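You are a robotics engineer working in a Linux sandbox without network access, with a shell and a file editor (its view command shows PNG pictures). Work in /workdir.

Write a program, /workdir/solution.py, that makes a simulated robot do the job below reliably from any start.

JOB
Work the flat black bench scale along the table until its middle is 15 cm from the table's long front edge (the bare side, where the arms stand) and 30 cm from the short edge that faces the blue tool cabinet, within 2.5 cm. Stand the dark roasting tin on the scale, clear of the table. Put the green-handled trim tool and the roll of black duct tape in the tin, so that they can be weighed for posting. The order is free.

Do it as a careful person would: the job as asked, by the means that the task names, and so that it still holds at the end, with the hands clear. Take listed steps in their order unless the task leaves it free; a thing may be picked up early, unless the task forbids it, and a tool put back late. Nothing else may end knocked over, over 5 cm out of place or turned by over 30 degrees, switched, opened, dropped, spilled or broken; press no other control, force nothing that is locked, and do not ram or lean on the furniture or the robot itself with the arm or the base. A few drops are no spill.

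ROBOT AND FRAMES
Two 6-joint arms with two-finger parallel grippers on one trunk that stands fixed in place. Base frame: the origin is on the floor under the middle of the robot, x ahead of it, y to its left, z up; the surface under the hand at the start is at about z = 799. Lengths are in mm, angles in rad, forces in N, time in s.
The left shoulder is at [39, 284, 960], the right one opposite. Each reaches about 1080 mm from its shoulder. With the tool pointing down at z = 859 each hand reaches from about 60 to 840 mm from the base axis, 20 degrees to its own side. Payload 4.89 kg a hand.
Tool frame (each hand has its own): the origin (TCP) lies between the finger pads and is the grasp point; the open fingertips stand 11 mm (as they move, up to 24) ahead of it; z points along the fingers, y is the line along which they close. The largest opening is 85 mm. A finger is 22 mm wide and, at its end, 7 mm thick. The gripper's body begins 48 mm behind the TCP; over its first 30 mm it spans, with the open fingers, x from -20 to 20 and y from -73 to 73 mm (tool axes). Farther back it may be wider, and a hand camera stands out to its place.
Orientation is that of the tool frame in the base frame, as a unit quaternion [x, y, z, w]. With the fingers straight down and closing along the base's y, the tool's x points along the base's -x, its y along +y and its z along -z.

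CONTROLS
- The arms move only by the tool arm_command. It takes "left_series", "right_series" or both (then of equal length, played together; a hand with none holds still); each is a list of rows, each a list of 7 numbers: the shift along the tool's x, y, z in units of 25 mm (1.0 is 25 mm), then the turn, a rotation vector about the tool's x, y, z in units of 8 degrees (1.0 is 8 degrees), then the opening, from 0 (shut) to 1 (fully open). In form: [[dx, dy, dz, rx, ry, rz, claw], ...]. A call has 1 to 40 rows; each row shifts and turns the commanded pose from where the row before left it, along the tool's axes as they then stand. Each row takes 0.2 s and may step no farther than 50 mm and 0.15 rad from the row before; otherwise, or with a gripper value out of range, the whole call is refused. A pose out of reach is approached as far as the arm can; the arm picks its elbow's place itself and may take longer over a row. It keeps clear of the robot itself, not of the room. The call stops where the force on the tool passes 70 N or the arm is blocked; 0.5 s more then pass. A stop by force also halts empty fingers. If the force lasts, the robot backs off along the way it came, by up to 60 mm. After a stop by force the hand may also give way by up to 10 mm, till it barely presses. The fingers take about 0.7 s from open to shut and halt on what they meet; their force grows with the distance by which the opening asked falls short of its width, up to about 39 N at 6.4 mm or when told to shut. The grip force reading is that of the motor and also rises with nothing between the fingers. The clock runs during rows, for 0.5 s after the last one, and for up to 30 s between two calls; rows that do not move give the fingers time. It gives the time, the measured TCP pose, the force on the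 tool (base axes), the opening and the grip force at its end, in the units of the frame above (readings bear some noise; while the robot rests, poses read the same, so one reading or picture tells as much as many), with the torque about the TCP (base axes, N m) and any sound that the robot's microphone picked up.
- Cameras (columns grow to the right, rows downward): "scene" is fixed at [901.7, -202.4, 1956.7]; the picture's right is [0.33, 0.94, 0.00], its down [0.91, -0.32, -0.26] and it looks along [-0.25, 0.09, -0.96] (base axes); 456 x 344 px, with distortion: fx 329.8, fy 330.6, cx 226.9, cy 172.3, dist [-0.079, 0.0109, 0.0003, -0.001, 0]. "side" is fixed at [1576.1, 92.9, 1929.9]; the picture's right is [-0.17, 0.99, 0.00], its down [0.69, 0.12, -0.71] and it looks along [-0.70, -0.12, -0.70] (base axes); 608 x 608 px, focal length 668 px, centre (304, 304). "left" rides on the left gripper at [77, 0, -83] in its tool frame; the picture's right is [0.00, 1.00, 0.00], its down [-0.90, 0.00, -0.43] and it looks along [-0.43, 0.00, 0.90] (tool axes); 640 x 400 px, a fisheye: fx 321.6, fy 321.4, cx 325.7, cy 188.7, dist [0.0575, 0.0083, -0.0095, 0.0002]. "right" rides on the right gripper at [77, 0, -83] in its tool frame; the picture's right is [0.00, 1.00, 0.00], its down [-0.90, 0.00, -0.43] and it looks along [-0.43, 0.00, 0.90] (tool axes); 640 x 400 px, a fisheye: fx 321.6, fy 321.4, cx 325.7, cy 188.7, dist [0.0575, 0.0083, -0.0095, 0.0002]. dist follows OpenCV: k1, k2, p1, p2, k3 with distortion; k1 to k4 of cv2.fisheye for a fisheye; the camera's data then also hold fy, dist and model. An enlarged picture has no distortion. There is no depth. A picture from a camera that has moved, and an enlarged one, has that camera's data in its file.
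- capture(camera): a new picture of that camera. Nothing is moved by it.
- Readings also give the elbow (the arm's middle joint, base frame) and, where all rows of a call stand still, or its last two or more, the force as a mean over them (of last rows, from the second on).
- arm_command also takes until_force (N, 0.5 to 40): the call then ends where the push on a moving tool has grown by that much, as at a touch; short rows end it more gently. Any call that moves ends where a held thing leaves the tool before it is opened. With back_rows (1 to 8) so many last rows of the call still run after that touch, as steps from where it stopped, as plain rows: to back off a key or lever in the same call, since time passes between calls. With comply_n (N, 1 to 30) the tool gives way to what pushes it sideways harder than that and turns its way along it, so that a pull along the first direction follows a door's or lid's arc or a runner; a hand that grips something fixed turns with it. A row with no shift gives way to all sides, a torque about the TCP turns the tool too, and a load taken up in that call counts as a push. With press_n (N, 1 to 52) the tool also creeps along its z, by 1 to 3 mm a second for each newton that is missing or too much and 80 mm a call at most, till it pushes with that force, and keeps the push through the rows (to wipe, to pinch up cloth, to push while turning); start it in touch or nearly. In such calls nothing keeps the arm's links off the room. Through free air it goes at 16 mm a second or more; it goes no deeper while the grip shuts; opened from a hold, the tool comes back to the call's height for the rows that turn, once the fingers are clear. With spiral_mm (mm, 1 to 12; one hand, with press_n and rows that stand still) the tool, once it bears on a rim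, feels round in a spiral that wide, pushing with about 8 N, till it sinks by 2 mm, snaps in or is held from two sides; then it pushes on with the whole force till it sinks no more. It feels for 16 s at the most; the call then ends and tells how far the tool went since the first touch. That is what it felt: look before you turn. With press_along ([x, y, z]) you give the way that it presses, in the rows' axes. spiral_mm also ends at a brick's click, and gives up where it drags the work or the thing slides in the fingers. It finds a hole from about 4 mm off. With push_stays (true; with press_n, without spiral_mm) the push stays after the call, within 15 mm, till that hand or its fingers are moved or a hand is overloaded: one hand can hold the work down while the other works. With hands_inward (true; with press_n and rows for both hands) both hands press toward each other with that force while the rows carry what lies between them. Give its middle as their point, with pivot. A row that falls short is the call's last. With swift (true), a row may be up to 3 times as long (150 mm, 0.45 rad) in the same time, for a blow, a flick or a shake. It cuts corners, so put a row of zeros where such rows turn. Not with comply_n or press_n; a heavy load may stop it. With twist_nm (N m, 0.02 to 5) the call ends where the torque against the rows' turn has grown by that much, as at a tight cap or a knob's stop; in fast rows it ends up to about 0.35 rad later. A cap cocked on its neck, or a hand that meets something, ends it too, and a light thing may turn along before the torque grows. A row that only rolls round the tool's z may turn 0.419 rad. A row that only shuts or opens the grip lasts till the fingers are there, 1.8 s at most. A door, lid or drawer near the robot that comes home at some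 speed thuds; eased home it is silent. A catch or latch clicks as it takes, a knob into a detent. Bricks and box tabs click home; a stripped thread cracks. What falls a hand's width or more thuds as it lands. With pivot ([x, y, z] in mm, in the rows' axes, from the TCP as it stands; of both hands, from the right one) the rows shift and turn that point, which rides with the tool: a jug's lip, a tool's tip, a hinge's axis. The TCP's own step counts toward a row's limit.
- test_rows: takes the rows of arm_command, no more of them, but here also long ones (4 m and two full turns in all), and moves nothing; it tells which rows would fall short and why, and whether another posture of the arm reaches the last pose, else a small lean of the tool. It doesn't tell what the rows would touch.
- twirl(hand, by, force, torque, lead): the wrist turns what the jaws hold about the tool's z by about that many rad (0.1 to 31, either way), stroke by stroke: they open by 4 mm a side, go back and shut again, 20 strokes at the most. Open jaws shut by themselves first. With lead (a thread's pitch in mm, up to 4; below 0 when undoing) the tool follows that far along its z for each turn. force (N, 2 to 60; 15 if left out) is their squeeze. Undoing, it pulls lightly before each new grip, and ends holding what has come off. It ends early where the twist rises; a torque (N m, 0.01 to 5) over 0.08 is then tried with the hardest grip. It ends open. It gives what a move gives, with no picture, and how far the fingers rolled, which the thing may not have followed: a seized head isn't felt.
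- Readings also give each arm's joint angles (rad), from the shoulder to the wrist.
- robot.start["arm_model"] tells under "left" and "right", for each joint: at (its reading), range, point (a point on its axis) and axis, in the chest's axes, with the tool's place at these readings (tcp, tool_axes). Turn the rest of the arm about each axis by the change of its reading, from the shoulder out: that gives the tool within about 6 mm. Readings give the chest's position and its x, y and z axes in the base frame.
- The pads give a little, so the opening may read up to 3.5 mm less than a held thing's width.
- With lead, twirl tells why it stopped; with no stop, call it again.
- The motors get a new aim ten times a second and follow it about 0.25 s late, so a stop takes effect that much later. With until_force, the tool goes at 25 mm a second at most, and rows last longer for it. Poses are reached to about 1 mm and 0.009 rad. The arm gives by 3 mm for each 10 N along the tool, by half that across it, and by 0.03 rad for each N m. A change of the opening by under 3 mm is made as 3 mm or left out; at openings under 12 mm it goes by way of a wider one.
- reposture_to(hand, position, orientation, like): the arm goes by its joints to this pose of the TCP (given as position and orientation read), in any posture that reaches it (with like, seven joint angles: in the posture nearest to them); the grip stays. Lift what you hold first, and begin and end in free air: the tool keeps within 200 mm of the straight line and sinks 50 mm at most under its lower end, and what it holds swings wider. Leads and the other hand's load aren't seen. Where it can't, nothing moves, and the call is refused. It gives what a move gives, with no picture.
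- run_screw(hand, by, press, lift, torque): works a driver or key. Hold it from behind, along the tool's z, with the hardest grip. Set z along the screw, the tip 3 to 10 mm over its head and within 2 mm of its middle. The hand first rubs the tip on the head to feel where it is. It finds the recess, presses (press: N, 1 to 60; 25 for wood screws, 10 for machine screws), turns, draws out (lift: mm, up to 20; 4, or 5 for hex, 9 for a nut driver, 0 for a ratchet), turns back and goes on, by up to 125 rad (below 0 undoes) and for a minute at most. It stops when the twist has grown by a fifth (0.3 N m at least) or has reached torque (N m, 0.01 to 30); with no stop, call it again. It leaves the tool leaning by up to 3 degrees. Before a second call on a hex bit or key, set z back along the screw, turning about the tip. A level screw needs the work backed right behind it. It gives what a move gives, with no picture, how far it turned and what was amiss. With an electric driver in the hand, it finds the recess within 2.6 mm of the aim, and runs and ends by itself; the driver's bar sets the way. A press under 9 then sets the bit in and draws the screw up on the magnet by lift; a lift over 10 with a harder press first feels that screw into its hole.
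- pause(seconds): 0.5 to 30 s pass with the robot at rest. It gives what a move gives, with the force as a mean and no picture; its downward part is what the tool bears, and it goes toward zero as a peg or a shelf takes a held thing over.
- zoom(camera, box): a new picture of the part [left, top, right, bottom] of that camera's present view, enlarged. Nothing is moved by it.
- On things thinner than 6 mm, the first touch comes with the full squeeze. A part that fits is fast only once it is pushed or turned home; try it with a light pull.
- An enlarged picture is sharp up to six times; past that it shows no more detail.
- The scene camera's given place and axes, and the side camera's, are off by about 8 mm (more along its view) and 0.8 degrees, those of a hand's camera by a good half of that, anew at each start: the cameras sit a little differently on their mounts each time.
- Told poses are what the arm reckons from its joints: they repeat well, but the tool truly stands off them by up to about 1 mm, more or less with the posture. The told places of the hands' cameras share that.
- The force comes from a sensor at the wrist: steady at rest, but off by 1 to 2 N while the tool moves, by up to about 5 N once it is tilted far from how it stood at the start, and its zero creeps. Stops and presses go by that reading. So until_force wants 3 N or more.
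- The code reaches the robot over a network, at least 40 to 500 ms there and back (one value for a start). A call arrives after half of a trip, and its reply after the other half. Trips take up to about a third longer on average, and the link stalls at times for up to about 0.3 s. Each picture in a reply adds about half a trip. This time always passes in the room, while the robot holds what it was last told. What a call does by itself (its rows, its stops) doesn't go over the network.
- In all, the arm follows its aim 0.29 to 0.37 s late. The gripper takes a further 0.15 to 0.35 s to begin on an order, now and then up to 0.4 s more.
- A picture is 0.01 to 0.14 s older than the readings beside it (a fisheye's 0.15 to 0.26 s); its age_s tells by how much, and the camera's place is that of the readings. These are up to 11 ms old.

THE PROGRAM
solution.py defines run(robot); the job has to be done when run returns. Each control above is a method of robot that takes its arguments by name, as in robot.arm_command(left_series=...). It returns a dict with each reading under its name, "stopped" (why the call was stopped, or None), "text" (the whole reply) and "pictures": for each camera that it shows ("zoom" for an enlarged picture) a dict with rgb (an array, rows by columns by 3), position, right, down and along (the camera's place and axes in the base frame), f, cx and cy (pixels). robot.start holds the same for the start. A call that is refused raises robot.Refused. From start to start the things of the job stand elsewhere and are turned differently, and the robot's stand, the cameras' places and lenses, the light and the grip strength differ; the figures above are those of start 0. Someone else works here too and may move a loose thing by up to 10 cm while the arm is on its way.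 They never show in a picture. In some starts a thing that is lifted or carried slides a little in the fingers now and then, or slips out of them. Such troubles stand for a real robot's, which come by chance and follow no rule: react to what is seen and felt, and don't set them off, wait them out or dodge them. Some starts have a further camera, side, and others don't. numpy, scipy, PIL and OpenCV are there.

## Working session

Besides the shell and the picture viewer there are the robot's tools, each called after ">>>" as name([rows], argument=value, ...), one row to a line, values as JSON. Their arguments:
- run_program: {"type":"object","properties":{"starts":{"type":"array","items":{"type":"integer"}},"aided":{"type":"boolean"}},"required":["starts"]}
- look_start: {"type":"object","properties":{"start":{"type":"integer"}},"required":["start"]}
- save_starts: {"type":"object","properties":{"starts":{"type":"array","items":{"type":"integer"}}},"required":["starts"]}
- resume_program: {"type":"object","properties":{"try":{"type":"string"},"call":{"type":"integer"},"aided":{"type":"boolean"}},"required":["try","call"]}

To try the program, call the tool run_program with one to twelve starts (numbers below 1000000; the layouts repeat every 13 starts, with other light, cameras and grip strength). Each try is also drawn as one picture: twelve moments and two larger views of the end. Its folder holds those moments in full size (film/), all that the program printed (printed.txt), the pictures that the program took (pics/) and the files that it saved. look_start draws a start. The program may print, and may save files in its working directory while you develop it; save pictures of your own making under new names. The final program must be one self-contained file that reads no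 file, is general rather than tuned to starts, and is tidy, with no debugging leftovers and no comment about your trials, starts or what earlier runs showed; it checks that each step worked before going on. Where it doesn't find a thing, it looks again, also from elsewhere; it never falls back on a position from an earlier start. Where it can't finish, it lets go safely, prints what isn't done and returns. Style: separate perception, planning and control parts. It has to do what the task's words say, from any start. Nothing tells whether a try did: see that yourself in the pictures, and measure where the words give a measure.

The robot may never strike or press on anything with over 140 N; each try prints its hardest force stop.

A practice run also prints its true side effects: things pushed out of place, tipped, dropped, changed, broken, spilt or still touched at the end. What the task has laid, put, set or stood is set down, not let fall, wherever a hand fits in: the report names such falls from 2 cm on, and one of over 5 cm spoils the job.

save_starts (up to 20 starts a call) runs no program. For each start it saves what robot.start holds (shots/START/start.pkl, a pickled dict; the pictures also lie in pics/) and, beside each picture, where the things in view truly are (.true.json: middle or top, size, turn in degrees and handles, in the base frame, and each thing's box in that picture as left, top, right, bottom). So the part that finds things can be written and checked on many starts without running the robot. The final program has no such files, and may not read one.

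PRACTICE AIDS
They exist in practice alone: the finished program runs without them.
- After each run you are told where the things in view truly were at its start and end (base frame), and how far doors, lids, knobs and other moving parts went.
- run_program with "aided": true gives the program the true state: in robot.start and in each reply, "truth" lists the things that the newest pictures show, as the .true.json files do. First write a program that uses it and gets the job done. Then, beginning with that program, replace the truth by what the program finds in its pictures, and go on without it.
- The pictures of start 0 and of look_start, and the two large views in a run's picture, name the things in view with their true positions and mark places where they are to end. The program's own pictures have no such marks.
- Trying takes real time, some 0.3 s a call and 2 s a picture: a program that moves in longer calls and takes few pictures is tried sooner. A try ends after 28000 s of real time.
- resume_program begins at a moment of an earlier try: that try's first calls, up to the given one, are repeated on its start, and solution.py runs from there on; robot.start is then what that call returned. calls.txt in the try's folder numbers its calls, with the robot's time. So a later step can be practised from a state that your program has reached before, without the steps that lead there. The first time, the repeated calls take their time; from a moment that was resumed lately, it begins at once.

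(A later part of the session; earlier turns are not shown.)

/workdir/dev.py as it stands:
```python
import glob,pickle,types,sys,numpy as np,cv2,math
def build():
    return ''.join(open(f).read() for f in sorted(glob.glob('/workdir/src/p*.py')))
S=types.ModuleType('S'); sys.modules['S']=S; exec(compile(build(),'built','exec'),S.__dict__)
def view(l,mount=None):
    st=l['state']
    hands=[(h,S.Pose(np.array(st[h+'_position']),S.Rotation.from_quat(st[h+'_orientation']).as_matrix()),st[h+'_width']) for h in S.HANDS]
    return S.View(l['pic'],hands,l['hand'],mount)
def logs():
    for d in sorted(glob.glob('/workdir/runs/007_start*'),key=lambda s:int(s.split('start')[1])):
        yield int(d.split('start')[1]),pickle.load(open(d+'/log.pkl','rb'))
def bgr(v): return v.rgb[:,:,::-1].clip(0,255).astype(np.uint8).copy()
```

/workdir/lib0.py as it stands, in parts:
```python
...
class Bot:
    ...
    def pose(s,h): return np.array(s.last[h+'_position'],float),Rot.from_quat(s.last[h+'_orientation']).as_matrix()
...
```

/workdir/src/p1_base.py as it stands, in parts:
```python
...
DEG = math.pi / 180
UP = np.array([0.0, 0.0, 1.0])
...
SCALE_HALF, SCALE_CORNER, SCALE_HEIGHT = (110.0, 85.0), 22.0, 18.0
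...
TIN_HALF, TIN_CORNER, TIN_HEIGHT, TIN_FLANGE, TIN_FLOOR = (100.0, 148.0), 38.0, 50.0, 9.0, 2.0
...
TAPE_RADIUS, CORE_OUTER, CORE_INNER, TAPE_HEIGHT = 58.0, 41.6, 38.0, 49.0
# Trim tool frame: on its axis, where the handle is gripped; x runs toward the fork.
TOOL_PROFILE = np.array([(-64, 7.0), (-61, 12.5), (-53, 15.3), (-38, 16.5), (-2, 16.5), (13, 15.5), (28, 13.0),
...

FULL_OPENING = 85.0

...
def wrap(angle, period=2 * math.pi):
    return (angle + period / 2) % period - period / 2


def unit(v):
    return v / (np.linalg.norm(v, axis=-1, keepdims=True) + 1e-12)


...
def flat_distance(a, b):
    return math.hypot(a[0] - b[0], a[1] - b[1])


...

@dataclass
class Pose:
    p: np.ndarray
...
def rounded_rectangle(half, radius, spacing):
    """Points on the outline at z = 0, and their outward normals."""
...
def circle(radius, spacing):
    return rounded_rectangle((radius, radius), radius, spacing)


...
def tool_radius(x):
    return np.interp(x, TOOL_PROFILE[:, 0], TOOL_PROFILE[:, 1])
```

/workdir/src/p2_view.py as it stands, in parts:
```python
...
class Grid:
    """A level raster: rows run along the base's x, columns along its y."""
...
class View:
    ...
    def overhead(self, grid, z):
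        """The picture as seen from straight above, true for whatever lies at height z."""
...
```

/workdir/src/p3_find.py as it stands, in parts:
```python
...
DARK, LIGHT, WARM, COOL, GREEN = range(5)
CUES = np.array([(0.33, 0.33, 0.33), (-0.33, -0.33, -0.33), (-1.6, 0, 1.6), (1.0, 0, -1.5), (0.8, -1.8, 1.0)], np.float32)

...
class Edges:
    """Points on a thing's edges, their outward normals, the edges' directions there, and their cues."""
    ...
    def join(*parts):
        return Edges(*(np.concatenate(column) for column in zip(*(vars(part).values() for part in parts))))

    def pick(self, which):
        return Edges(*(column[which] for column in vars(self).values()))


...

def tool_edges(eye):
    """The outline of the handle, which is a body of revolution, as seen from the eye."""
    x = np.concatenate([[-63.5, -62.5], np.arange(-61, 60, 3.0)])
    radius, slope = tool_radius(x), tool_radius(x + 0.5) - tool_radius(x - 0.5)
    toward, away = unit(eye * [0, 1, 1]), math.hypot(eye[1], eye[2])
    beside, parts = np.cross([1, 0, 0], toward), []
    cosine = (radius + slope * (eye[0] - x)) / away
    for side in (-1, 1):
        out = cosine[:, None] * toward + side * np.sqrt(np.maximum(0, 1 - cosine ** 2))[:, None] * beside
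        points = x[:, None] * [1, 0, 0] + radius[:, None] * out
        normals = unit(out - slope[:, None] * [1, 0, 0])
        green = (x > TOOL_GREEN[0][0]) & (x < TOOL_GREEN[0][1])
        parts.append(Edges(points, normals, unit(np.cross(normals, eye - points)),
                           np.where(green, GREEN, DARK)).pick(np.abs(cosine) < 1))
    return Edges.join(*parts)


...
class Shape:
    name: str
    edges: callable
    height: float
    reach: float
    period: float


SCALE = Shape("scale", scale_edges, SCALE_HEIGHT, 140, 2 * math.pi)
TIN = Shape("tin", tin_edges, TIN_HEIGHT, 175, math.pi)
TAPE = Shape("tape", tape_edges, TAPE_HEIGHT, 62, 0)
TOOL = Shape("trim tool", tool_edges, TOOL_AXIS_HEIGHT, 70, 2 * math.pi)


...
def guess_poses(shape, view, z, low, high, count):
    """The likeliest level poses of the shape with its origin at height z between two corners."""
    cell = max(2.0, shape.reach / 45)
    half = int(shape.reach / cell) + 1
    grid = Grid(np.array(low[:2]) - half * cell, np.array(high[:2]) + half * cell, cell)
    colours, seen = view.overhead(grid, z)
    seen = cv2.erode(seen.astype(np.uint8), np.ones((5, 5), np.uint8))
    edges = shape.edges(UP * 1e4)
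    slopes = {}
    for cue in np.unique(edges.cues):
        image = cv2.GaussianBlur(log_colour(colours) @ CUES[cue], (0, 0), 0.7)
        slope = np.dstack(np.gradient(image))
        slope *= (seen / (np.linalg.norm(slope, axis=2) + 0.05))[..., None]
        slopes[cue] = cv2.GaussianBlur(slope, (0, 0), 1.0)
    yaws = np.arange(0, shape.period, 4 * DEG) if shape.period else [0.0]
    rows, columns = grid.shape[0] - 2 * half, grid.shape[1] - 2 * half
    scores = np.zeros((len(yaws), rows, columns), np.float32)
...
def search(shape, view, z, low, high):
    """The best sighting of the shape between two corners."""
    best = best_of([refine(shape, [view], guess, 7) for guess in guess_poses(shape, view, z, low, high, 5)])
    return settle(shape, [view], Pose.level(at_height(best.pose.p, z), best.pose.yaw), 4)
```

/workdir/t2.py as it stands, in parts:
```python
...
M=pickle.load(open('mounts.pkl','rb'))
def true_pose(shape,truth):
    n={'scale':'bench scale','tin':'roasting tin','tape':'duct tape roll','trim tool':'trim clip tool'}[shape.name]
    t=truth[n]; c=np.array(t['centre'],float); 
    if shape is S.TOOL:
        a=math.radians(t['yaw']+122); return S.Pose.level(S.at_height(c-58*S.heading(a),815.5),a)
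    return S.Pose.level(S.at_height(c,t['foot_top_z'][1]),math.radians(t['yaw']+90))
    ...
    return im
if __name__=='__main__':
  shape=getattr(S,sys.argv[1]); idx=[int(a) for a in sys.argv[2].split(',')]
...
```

View /workdir/v/a.png

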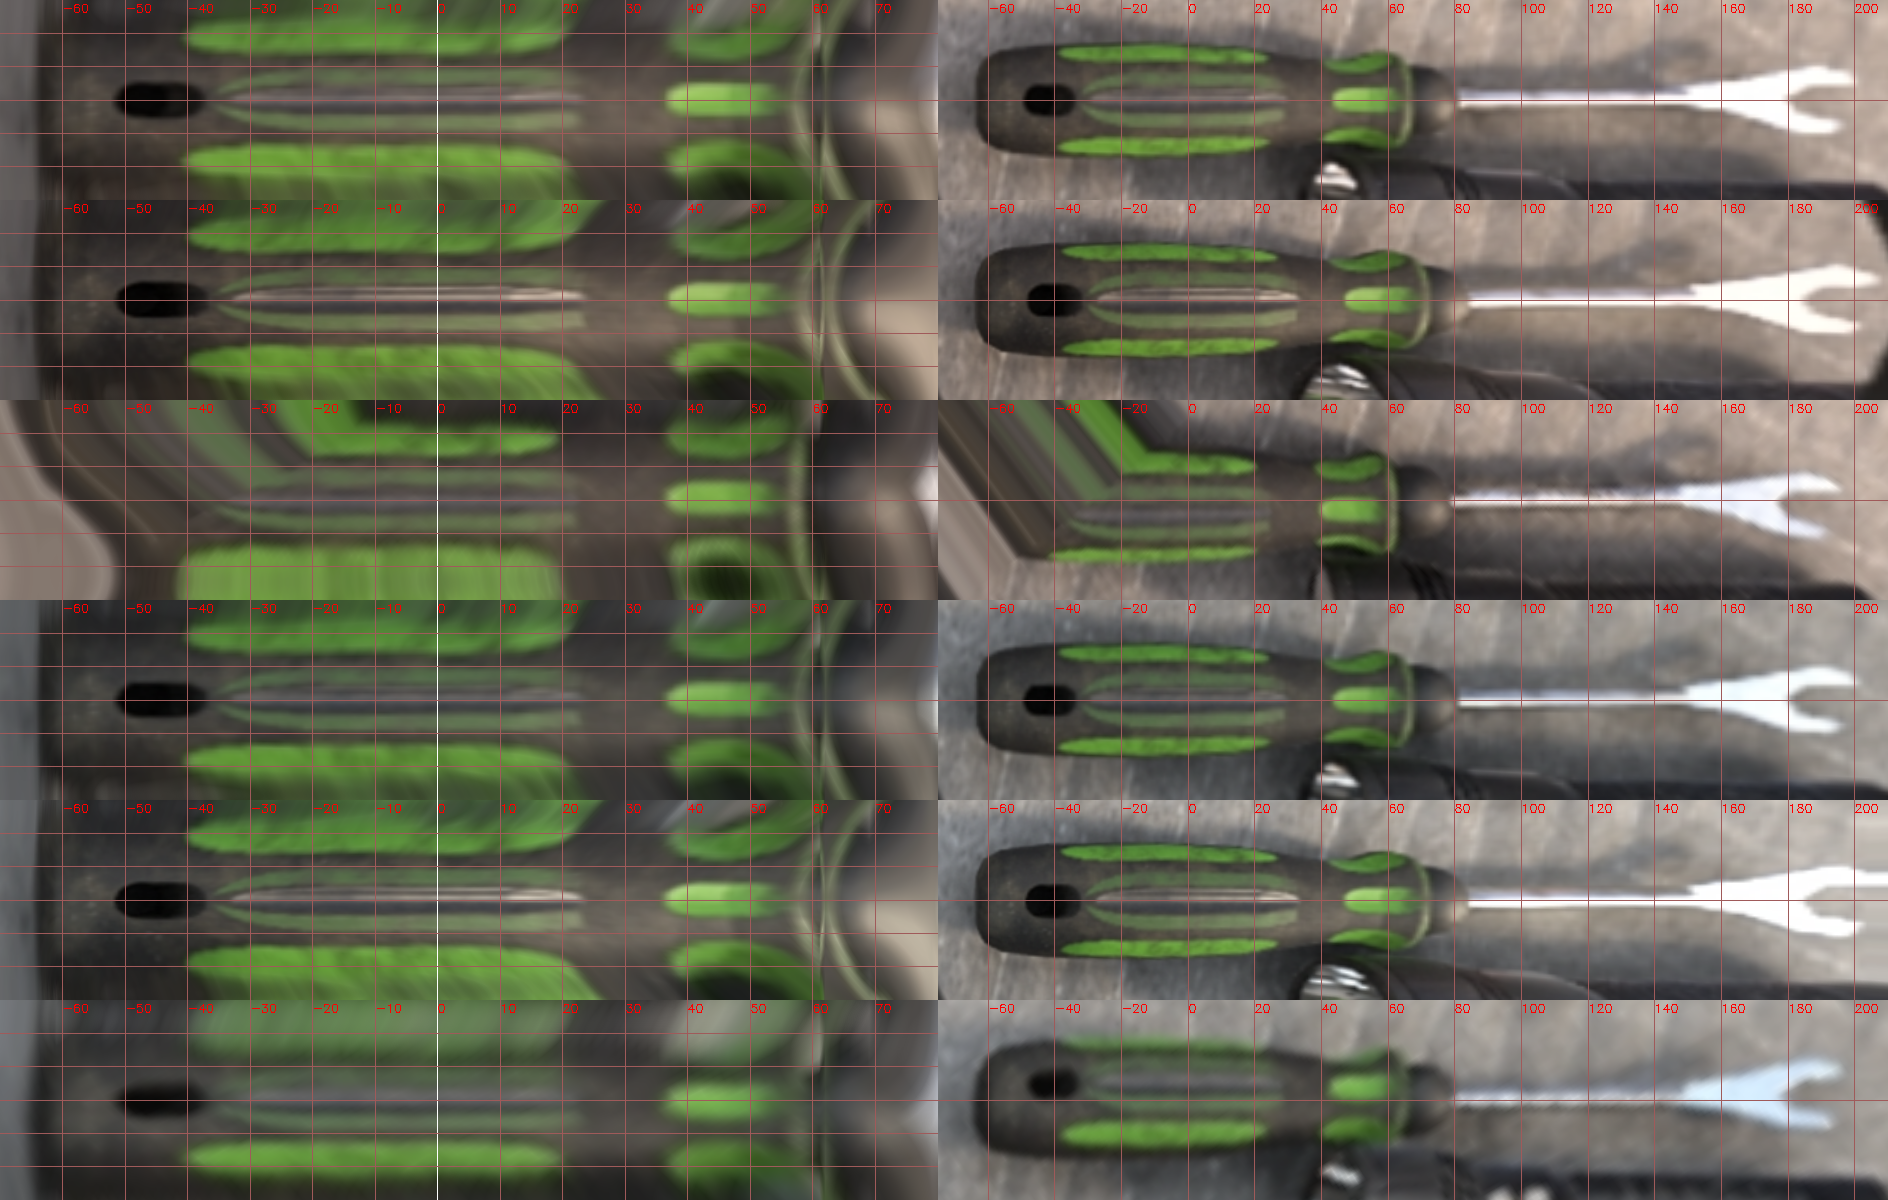

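```bash
cd /workdir && python3 - <<'E'
s=open('src/p1_base.py').read()
a=s.index("# Trim tool frame"); b=s.index("FULL_OPENING =")
s=s[:a]+'''# Trim tool frame: on its axis in the middle of the handle, level as it lies; x runs toward the fork.
TOOL_PROFILE = np.array([(-64, 7.0), (-61, 12.5), (-53, 15.3), (-38, 16.5), (-2, 16.5), (13, 15.5), (28, 13.0),
                         (38, 12.8), (55, 14.3), (61, 13.5), (62, 9.0), (69, 10.5), (77, 5.0), (79, 2.4),
                         (147, 2.4), (182, 9.5), (190, 9.0)])
TOOL_AXIS_HEIGHT, TOOL_AXIS_SLOPE, TOOL_FLATTENING = 15.0, -0.025, 0.9
# Its green patches: the middle and half the length along the axis, and the angle round it from the top.
TOOL_PATCHES = ([(-10.2, 30.2, angle * DEG) for angle in (-125, -55, 55, 125)]
                + [(45.2, 8.8, angle * DEG) for angle in (-125, -55, 0, 55, 125, 180)])

'''+s[b:]
open('src/p1_base.py','w').write(s)
s=open('src/p3_find.py').read()
a=s.index("def tool_edges"); b=s.index("@dataclass\nclass Shape")
s=s[:a]+'''def tool_outline(eye, x, cue):
    """The outline that the trim tool, nearly a body of revolution, shows to the eye at these places on its axis."""
    radius, slope = tool_radius(x), tool_radius(x + 0.5) - tool_radius(x - 0.5)
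    toward = unit(eye * [0, 1, 1])
    cosine = (radius + slope * (eye[0] - x)) / math.hypot(eye[1], eye[2])
    beside = np.sqrt(np.maximum(0, 1 - cosine ** 2))[:, None] * np.cross([1, 0, 0], toward)
    for out in (cosine[:, None] * toward + beside, cosine[:, None] * toward - beside):
        points = x[:, None] * [1, 0, TOOL_AXIS_SLOPE] + radius[:, None] * out * [1, 1, TOOL_FLATTENING]
        normals = unit(out - slope[:, None] * [1, 0, 0])
        yield Edges(points, normals, unit(np.cross(normals, eye - points)), np.full(len(x), cue)).pick(abs(cosine) < 1)


def tool_patch(eye, middle, half_length, angle):
    """The border of one green patch on the handle, as far as it faces the eye."""
    girth, half_width = 15.0, 3.7
    flat, flat_normals = rounded_rectangle((half_length, half_width), half_width, 3.0)
    x, angle = flat[:, 0] + middle, angle + flat[:, 1] / girth
    out = np.stack([0 * x, np.sin(angle), np.cos(angle)], axis=1)
    points = x[:, None] * [1, 0, TOOL_AXIS_SLOPE] + tool_radius(x)[:, None] * out * [1, 1, TOOL_FLATTENING]
    normals = flat_normals * [1, 0, 0] + flat_normals[:, 1:2] * np.cross(out, [1, 0, 0])
    facing = (unit(eye - points) * out).sum(axis=1) > 0.3
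    return Edges(points, normals, np.cross(out, normals), np.full(len(x), GREEN)).pick(facing)


def tool_edges(eye):
    return Edges.join(*tool_outline(eye, np.array([-63.5, -62.5, -61.5, -60, -57, -54, -50, -46, 24, 28, 32]), DARK),
                      *tool_outline(eye, np.arange(86, 182, 4.0), LIGHT),
                      *(tool_patch(eye, *patch) for patch in TOOL_PATCHES))


'''+s[b:]
s=s.replace('''    height: float
    reach: float
    period: float


SCALE = Shape("scale", scale_edges, SCALE_HEIGHT, 140, 2 * math.pi)
TIN = Shape("tin", tin_edges, TIN_HEIGHT, 175, math.pi)
TAPE = Shape("tape", tape_edges, TAPE_HEIGHT, 62, 0)
TOOL = Shape("trim tool", tool_edges, TOOL_AXIS_HEIGHT, 70, 2 * math.pi)
''','''    height: float
    cell: float
    period: float


SCALE = Shape("scale", scale_edges, SCALE_HEIGHT, 3.0, 2 * math.pi)
TIN = Shape("tin", tin_edges, TIN_HEIGHT, 3.5, math.pi)
TAPE = Shape("tape", tape_edges, TAPE_HEIGHT, 2.0, 0)
TOOL = Shape("trim tool", tool_edges, TOOL_AXIS_HEIGHT, 2.0, 2 * math.pi)
''')
s=s.replace('''    cell = max(2.0, shape.reach / 45)
    half = int(shape.reach / cell) + 1
''','''    edges, cell = shape.edges(UP * 1e4), shape.cell
    half = int(np.linalg.norm(edges.points, axis=1).max() / cell) + 1
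''').replace('''    edges = shape.edges(UP * 1e4)
    slopes''','''    slopes''')
open('src/p3_find.py','w').write(s)
E
sed -i 's/c-58\*S.heading(a),815.5/c-61*S.heading(a),815/' t2.py; python3 t2.py TOOL 8,9,12,13 | cut -c1-120
```

```text
0 8 err [0.4 0.5 0.2] yaw -0.8 fit 0.99 seen 1.00 t 2.0 | free z [-3.8  2.1  5.4] 0.99
0 9 err [-0.1  0.6  0.3] yaw -0.7 fit 0.99 seen 1.00 t 2.0 | free z [-0.6  0.6  1.6] 0.99
0 12 err [-0.3  0.4  0.8] yaw -0.4 fit 0.96 seen 1.00 t 2.0 | free z [-0.6  0.1  1.4] 0.96
0 13 err [-0.3  0.3  1.7] yaw -0.5 fit 0.91 seen 1.00 t 1.9 | free z [-0.5  0.   2.4] 0.89
1 8 err [0.3 0.3 0.3] yaw -0.8 fit 0.98 seen 1.00 t 2.0 | free z [-4.5  2.1  5.8] 0.98
1 9 err [-0.4  1.2  0.4] yaw -0.8 fit 0.97 seen 1.00 t 1.9 | free z [-1.5  1.   2.2] 0.97
1 12 err [-0.5  0.8  0.9] yaw -0.5 fit 0.95 seen 1.00 t 1.9 | free z [-0.9  0.3  1.6] 0.96
1 13 err [-0.4  1.1  1.5] yaw -0.6 fit 0.88 seen 1.00 t 1.9 | free z [-1.   0.6  2.1] 0.85
3 8 err [ 0.9  1.2 -0. ] yaw -1.2 fit 0.94 seen 0.79 t 2.0 | free z [-3.4  2.5  3.3] 0.93
3 9 err [-0.   1.8  0.2] yaw -0.8 fit 0.94 seen 1.00 t 2.0 | free z [-1.3  1.8  1.1] 0.93
3 12 err [-0.2  2.   0.5] yaw -0.5 fit 0.96 seen 1.00 t 2.0 | free z [-1.3  1.5  1. ] 0.95
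3 13 err [-0.5  1.9  1.3] yaw -0.5 fit 0.93 seen 1.00 t 1.9 | free z [-1.5  1.3  1.7] 0.92
4 8 err [2.1 1.9 0.4] yaw -0.7 fit 0.98 seen 1.00 t 1.9 | free z [-4.5  3.9  6.7] 0.98
4 9 err [1.4 2.  0.7] yaw -0.6 fit 0.97 seen 1.00 t 1.9 | free z [-0.6  2.4  3.2] 0.98
4 12 err [1.2 1.5 1.4] yaw -0.4 fit 0.95 seen 1.00 t 2.0 | free z [-0.   1.7  2.3] 0.95
4 13 err [1.1 1.7 2.3] yaw -0.5 fit 0.85 seen 1.00 t 1.9 | free z [-0.1  1.9  3.1] 0.84
5 8 err [0.5 0.4 0.1] yaw -0.8 fit 0.99 seen 1.00 t 1.9 | free z [-2.2  1.4  2.9] 0.99
5 9 err [-0.2  0.9  0.1] yaw -0.7 fit 0.97 seen 1.00 t 1.9 | free z [-0.9  0.7  1. ] 0.97
5 12 err [-0.2  1.6  0.8] yaw -0.4 fit 0.96 seen 1.00 t 1.9 | free z [-1.1  1.2  1.4] 0.96
5 13 err [-0.1  1.9  1.6] yaw -0.5 fit 0.87 seen 1.00 t 1.9 | free z [-1.2  1.5  2.2] 0.88
6 8 err [1.6 1.  0.1] yaw -0.4 fit 0.99 seen 1.00 t 1.9 | free z [-2.6  2.3  4.2] 0.99
6 9 err [0.5 1.2 0.3] yaw -0.5 fit 0.97 seen 1.00 t 1.9 | free z [-0.6  1.3  1.9] 0.97
6 12 err [1.  1.1 1.2] yaw -0.3 fit 0.95 seen 1.00 t 2.0 | free z [0.1 1.3 2.2] 0.95
6 13 err [1.  1.2 2.4] yaw -0.3 fit 0.90 seen 1.00 t 1.9 | free z [0.1 1.4 3.3] 0.9
7 8 err [0.4 0.4 0. ] yaw -1.0 fit 0.97 seen 0.89 t 1.9 | free z [-3.8  1.8  4. ] 0.95
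7 9 err [-0.6  0.6  0.3] yaw -0.9 fit 0.92 seen 1.00 t 1.9 | free z [-1.4  0.7  2.3] 0.92
7 12 err [-0.8  0.9  1.2] yaw -0.4 fit 0.95 seen 1.00 t 1.9 | free z [-1.4  0.2  2.2] 0.95
7 13 err [-1.1  1.   2.2] yaw -0.5 fit 0.86 seen 1.00 t 1.8 | free z [-1.6  0.2  2.9] 0.86
8 8 err [-0.   0.4  0.4] yaw -1.1 fit 0.98 seen 0.92 t 1.8 | free z [-4.2  1.9  4.5] 0.98
8 9 err [-0.   0.4  0.2] yaw -1.0 fit 0.90 seen 1.00 t 1.9 | free z [-0.7  0.6  1.3] 0.9
8 12 err [0.1 0.3 0.4] yaw -0.5 fit 0.96 seen 1.00 t 1.9 | free z [-0.2  0.3  0.7] 0.96
8 13 err [-0.2  0.6  1.3] yaw -0.5 fit 0.90 seen 1.00 t 1.8 | free z [-0.5  0.4  1.7] 0.9
10 8 err [0.  1.2 0.3] yaw -0.7 fit 0.99 seen 1.00 t 1.8 | free z [-4.4  2.3  4.3] 0.99
10 9 err [-0.1  1.7  0.2] yaw -0.7 fit 0.94 seen 1.00 t 1.8 | free z [-1.5  1.5  1.3] 0.94
10 12 err [-0.3  1.1  0.7] yaw -0.4 fit 0.95 seen 1.00 t 1.8 | free z [-1.   0.7  1.2] 0.95
10 13 err [-0.6  1.3  1.3] yaw -0.4 fit 0.86 seen 1.00 t 1.8 | free z [-1.3  0.7  1.8] 0.85
11 8 err [0.4 1.6 0.4] yaw -0.7 fit 0.99 seen 1.00 t 1.8 | free z [-4.9  2.7  6.6] 0.99
11 9 err [0.2 1.7 0.6] yaw -0.6 fit 0.98 seen 1.00 t 1.9 | free z [-1.1  1.5  2.9] 0.98
11 12 err [0.3 1.6 0.9] yaw -0.4 fit 0.96 seen 1.00 t 1.9 | free z [-0.8  1.4  1.6] 0.96
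11 13 err [0.3 1.7 1.7] yaw -0.5 fit 0.86 seen 1.00 t 1.9 | free z [-0.8  1.5  2.3] 0.86
12 8 err [-128.4    3.2    0. ] yaw 63.1 fit 0.82 seen 0.43 t 1.9 | free z [-111.6  -66.3    1.4] 0.81
12 9 err [-0.3  1.2  0.2] yaw -0.9 fit 0.87 seen 1.00 t 2.0 | free z [-1.6  1.3  2. ] 0.87
12 12 err [-0.4  0.8  0.5] yaw -0.5 fit 0.96 seen 1.00 t 2.0 | free z [-0.8  0.4  0.9] 0.96
12 13 err [-0.9  0.9  1.4] yaw -0.5 fit 0.89 seen 1.00 t 2.0 | free z [-1.3  0.3  1.8] 0.89
15 8 err [1.  1.3 0.4] yaw -0.7 fit 0.99 seen 1.00 t 1.9 | free z [-3.3  2.7  4.2] 0.99
15 9 err [0.8 0.9 0.2] yaw -0.7 fit 0.93 seen 1.00 t 2.0 | free z [-0.5  1.3  1.9] 0.93
15 12 err [0.7 1.1 1.1] yaw -0.4 fit 0.95 seen 1.00 t 2.0 | free z [-0.2  1.2  2. ] 0.96
15 13 err [0.6 1.  2.1] yaw -0.4 fit 0.88 seen 1.00 t 1.9 | free z [-0.2  1.1  2.8] 0.88
```

```bash
cd /workdir && python3 - <<'E'
s=open('src/p1_base.py').read()
s=s.replace("TOOL_AXIS_HEIGHT, TOOL_AXIS_SLOPE, TOOL_FLATTENING = 15.0, -0.025, 0.9","TOOL_AXIS_HEIGHT, TOOL_AXIS_SLOPE = 15.0, -0.025")
open('src/p1_base.py','w').write(s)
s=open('src/p3_find.py').read()
s=s.replace(" * [1, 1, TOOL_FLATTENING]","")
s=s.replace("(-1.6, 0, 1.6), (1.0, 0, -1.5), (0.8, -1.8, 1.0)]","(-0.9, 0, 0.9), (0.7, 0, -1.1), (0.3, -0.7, 0.4)]")
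open('src/p3_find.py','w').write(s)
E
cat > t6.py <<'E'
from t2 import *
from multiprocessing import Pool
cv2.setNumThreads(1)
def job(a):
    s,log=a; out=[]
    for shape in (S.SCALE,S.TIN,S.TAPE,S.TOOL):
        for k in (0,1,2,3,4,6,8,9,10,11,12,14):
            l=log[k]; v=view(l,M[s,l['hand']])
            try: tp=true_pose(shape,l['truth'])
            except KeyError: tp=true_pose(shape,log[-1]['truth'])
            c=v.camera.p; r=S.search(shape,v,tp.p[2],c-300,c+300)
            out.append((shape.name,s,k,S.flat_distance(r.pose.p,tp.p),abs(math.degrees(S.wrap(r.pose.yaw-tp.yaw,shape.period or 1e-9))),r.fit,r.seen))
    return out
if __name__=='__main__':
    R=sum(Pool(2).map(job,list(logs())),[])
    pickle.dump(R,open('t6.pkl','wb'))
    im=np.full((500,2000,3),255,np.uint8)
    for i,n in enumerate(('scale','tin','tape','trim tool')):
        for g in np.arange(0,1.01,0.2): cv2.line(im,(int(i*500+20+g*450),30),(int(i*500+20+g*450),480),(220,220,220)); cv2.line(im,(i*500+20,int(480-g*450)),(i*500+470,int(480-g*450)),(220,220,220))
        cv2.putText(im,n+' x=seen y=fit',(i*500+30,20),0,0.6,(0,0,0))
        for r in R:
            if r[0]==n: cv2.circle(im,(int(i*500+20+r[6]*450),int(480-r[5]*450)),3,(0,150,0) if r[3]<6 and r[4]<4 else (255,0,0) if r[3]<20 and r[4]<10 else (0,0,255),1)
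    cv2.imwrite('v/a.png',im)
E
time python3 t6.py
```

```text
real	6m9.592s
user	11m27.755s
sys	0m7.780s
```

View /workdir/v/a.png

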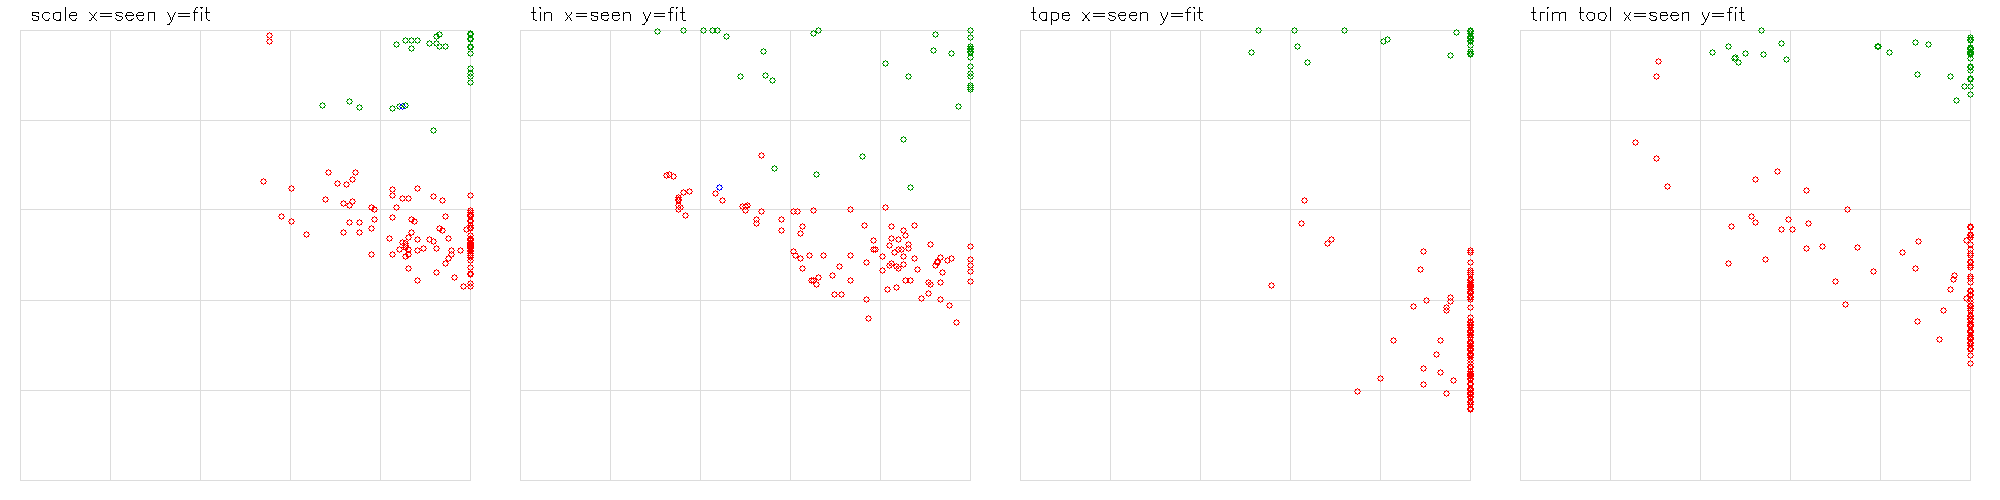

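```bash
cd /workdir
cat > t7.py <<'E'
from t2 import *
ims=[]
for s,log in logs():
    l=log[0]; v=view(l,M[s,'right'])
    g=S.Grid((150,-850),(750,-200),2.0); c,seen=v.overhead(g,797); c[~seen]=0
    ims.append(c[:,:,::-1].astype(np.uint8))
cv2.imwrite('v/a.png',np.vstack([np.hstack(ims[:6]),np.hstack(ims[6:])]))
E
python3 t7.py
```

```text
(no output)
```

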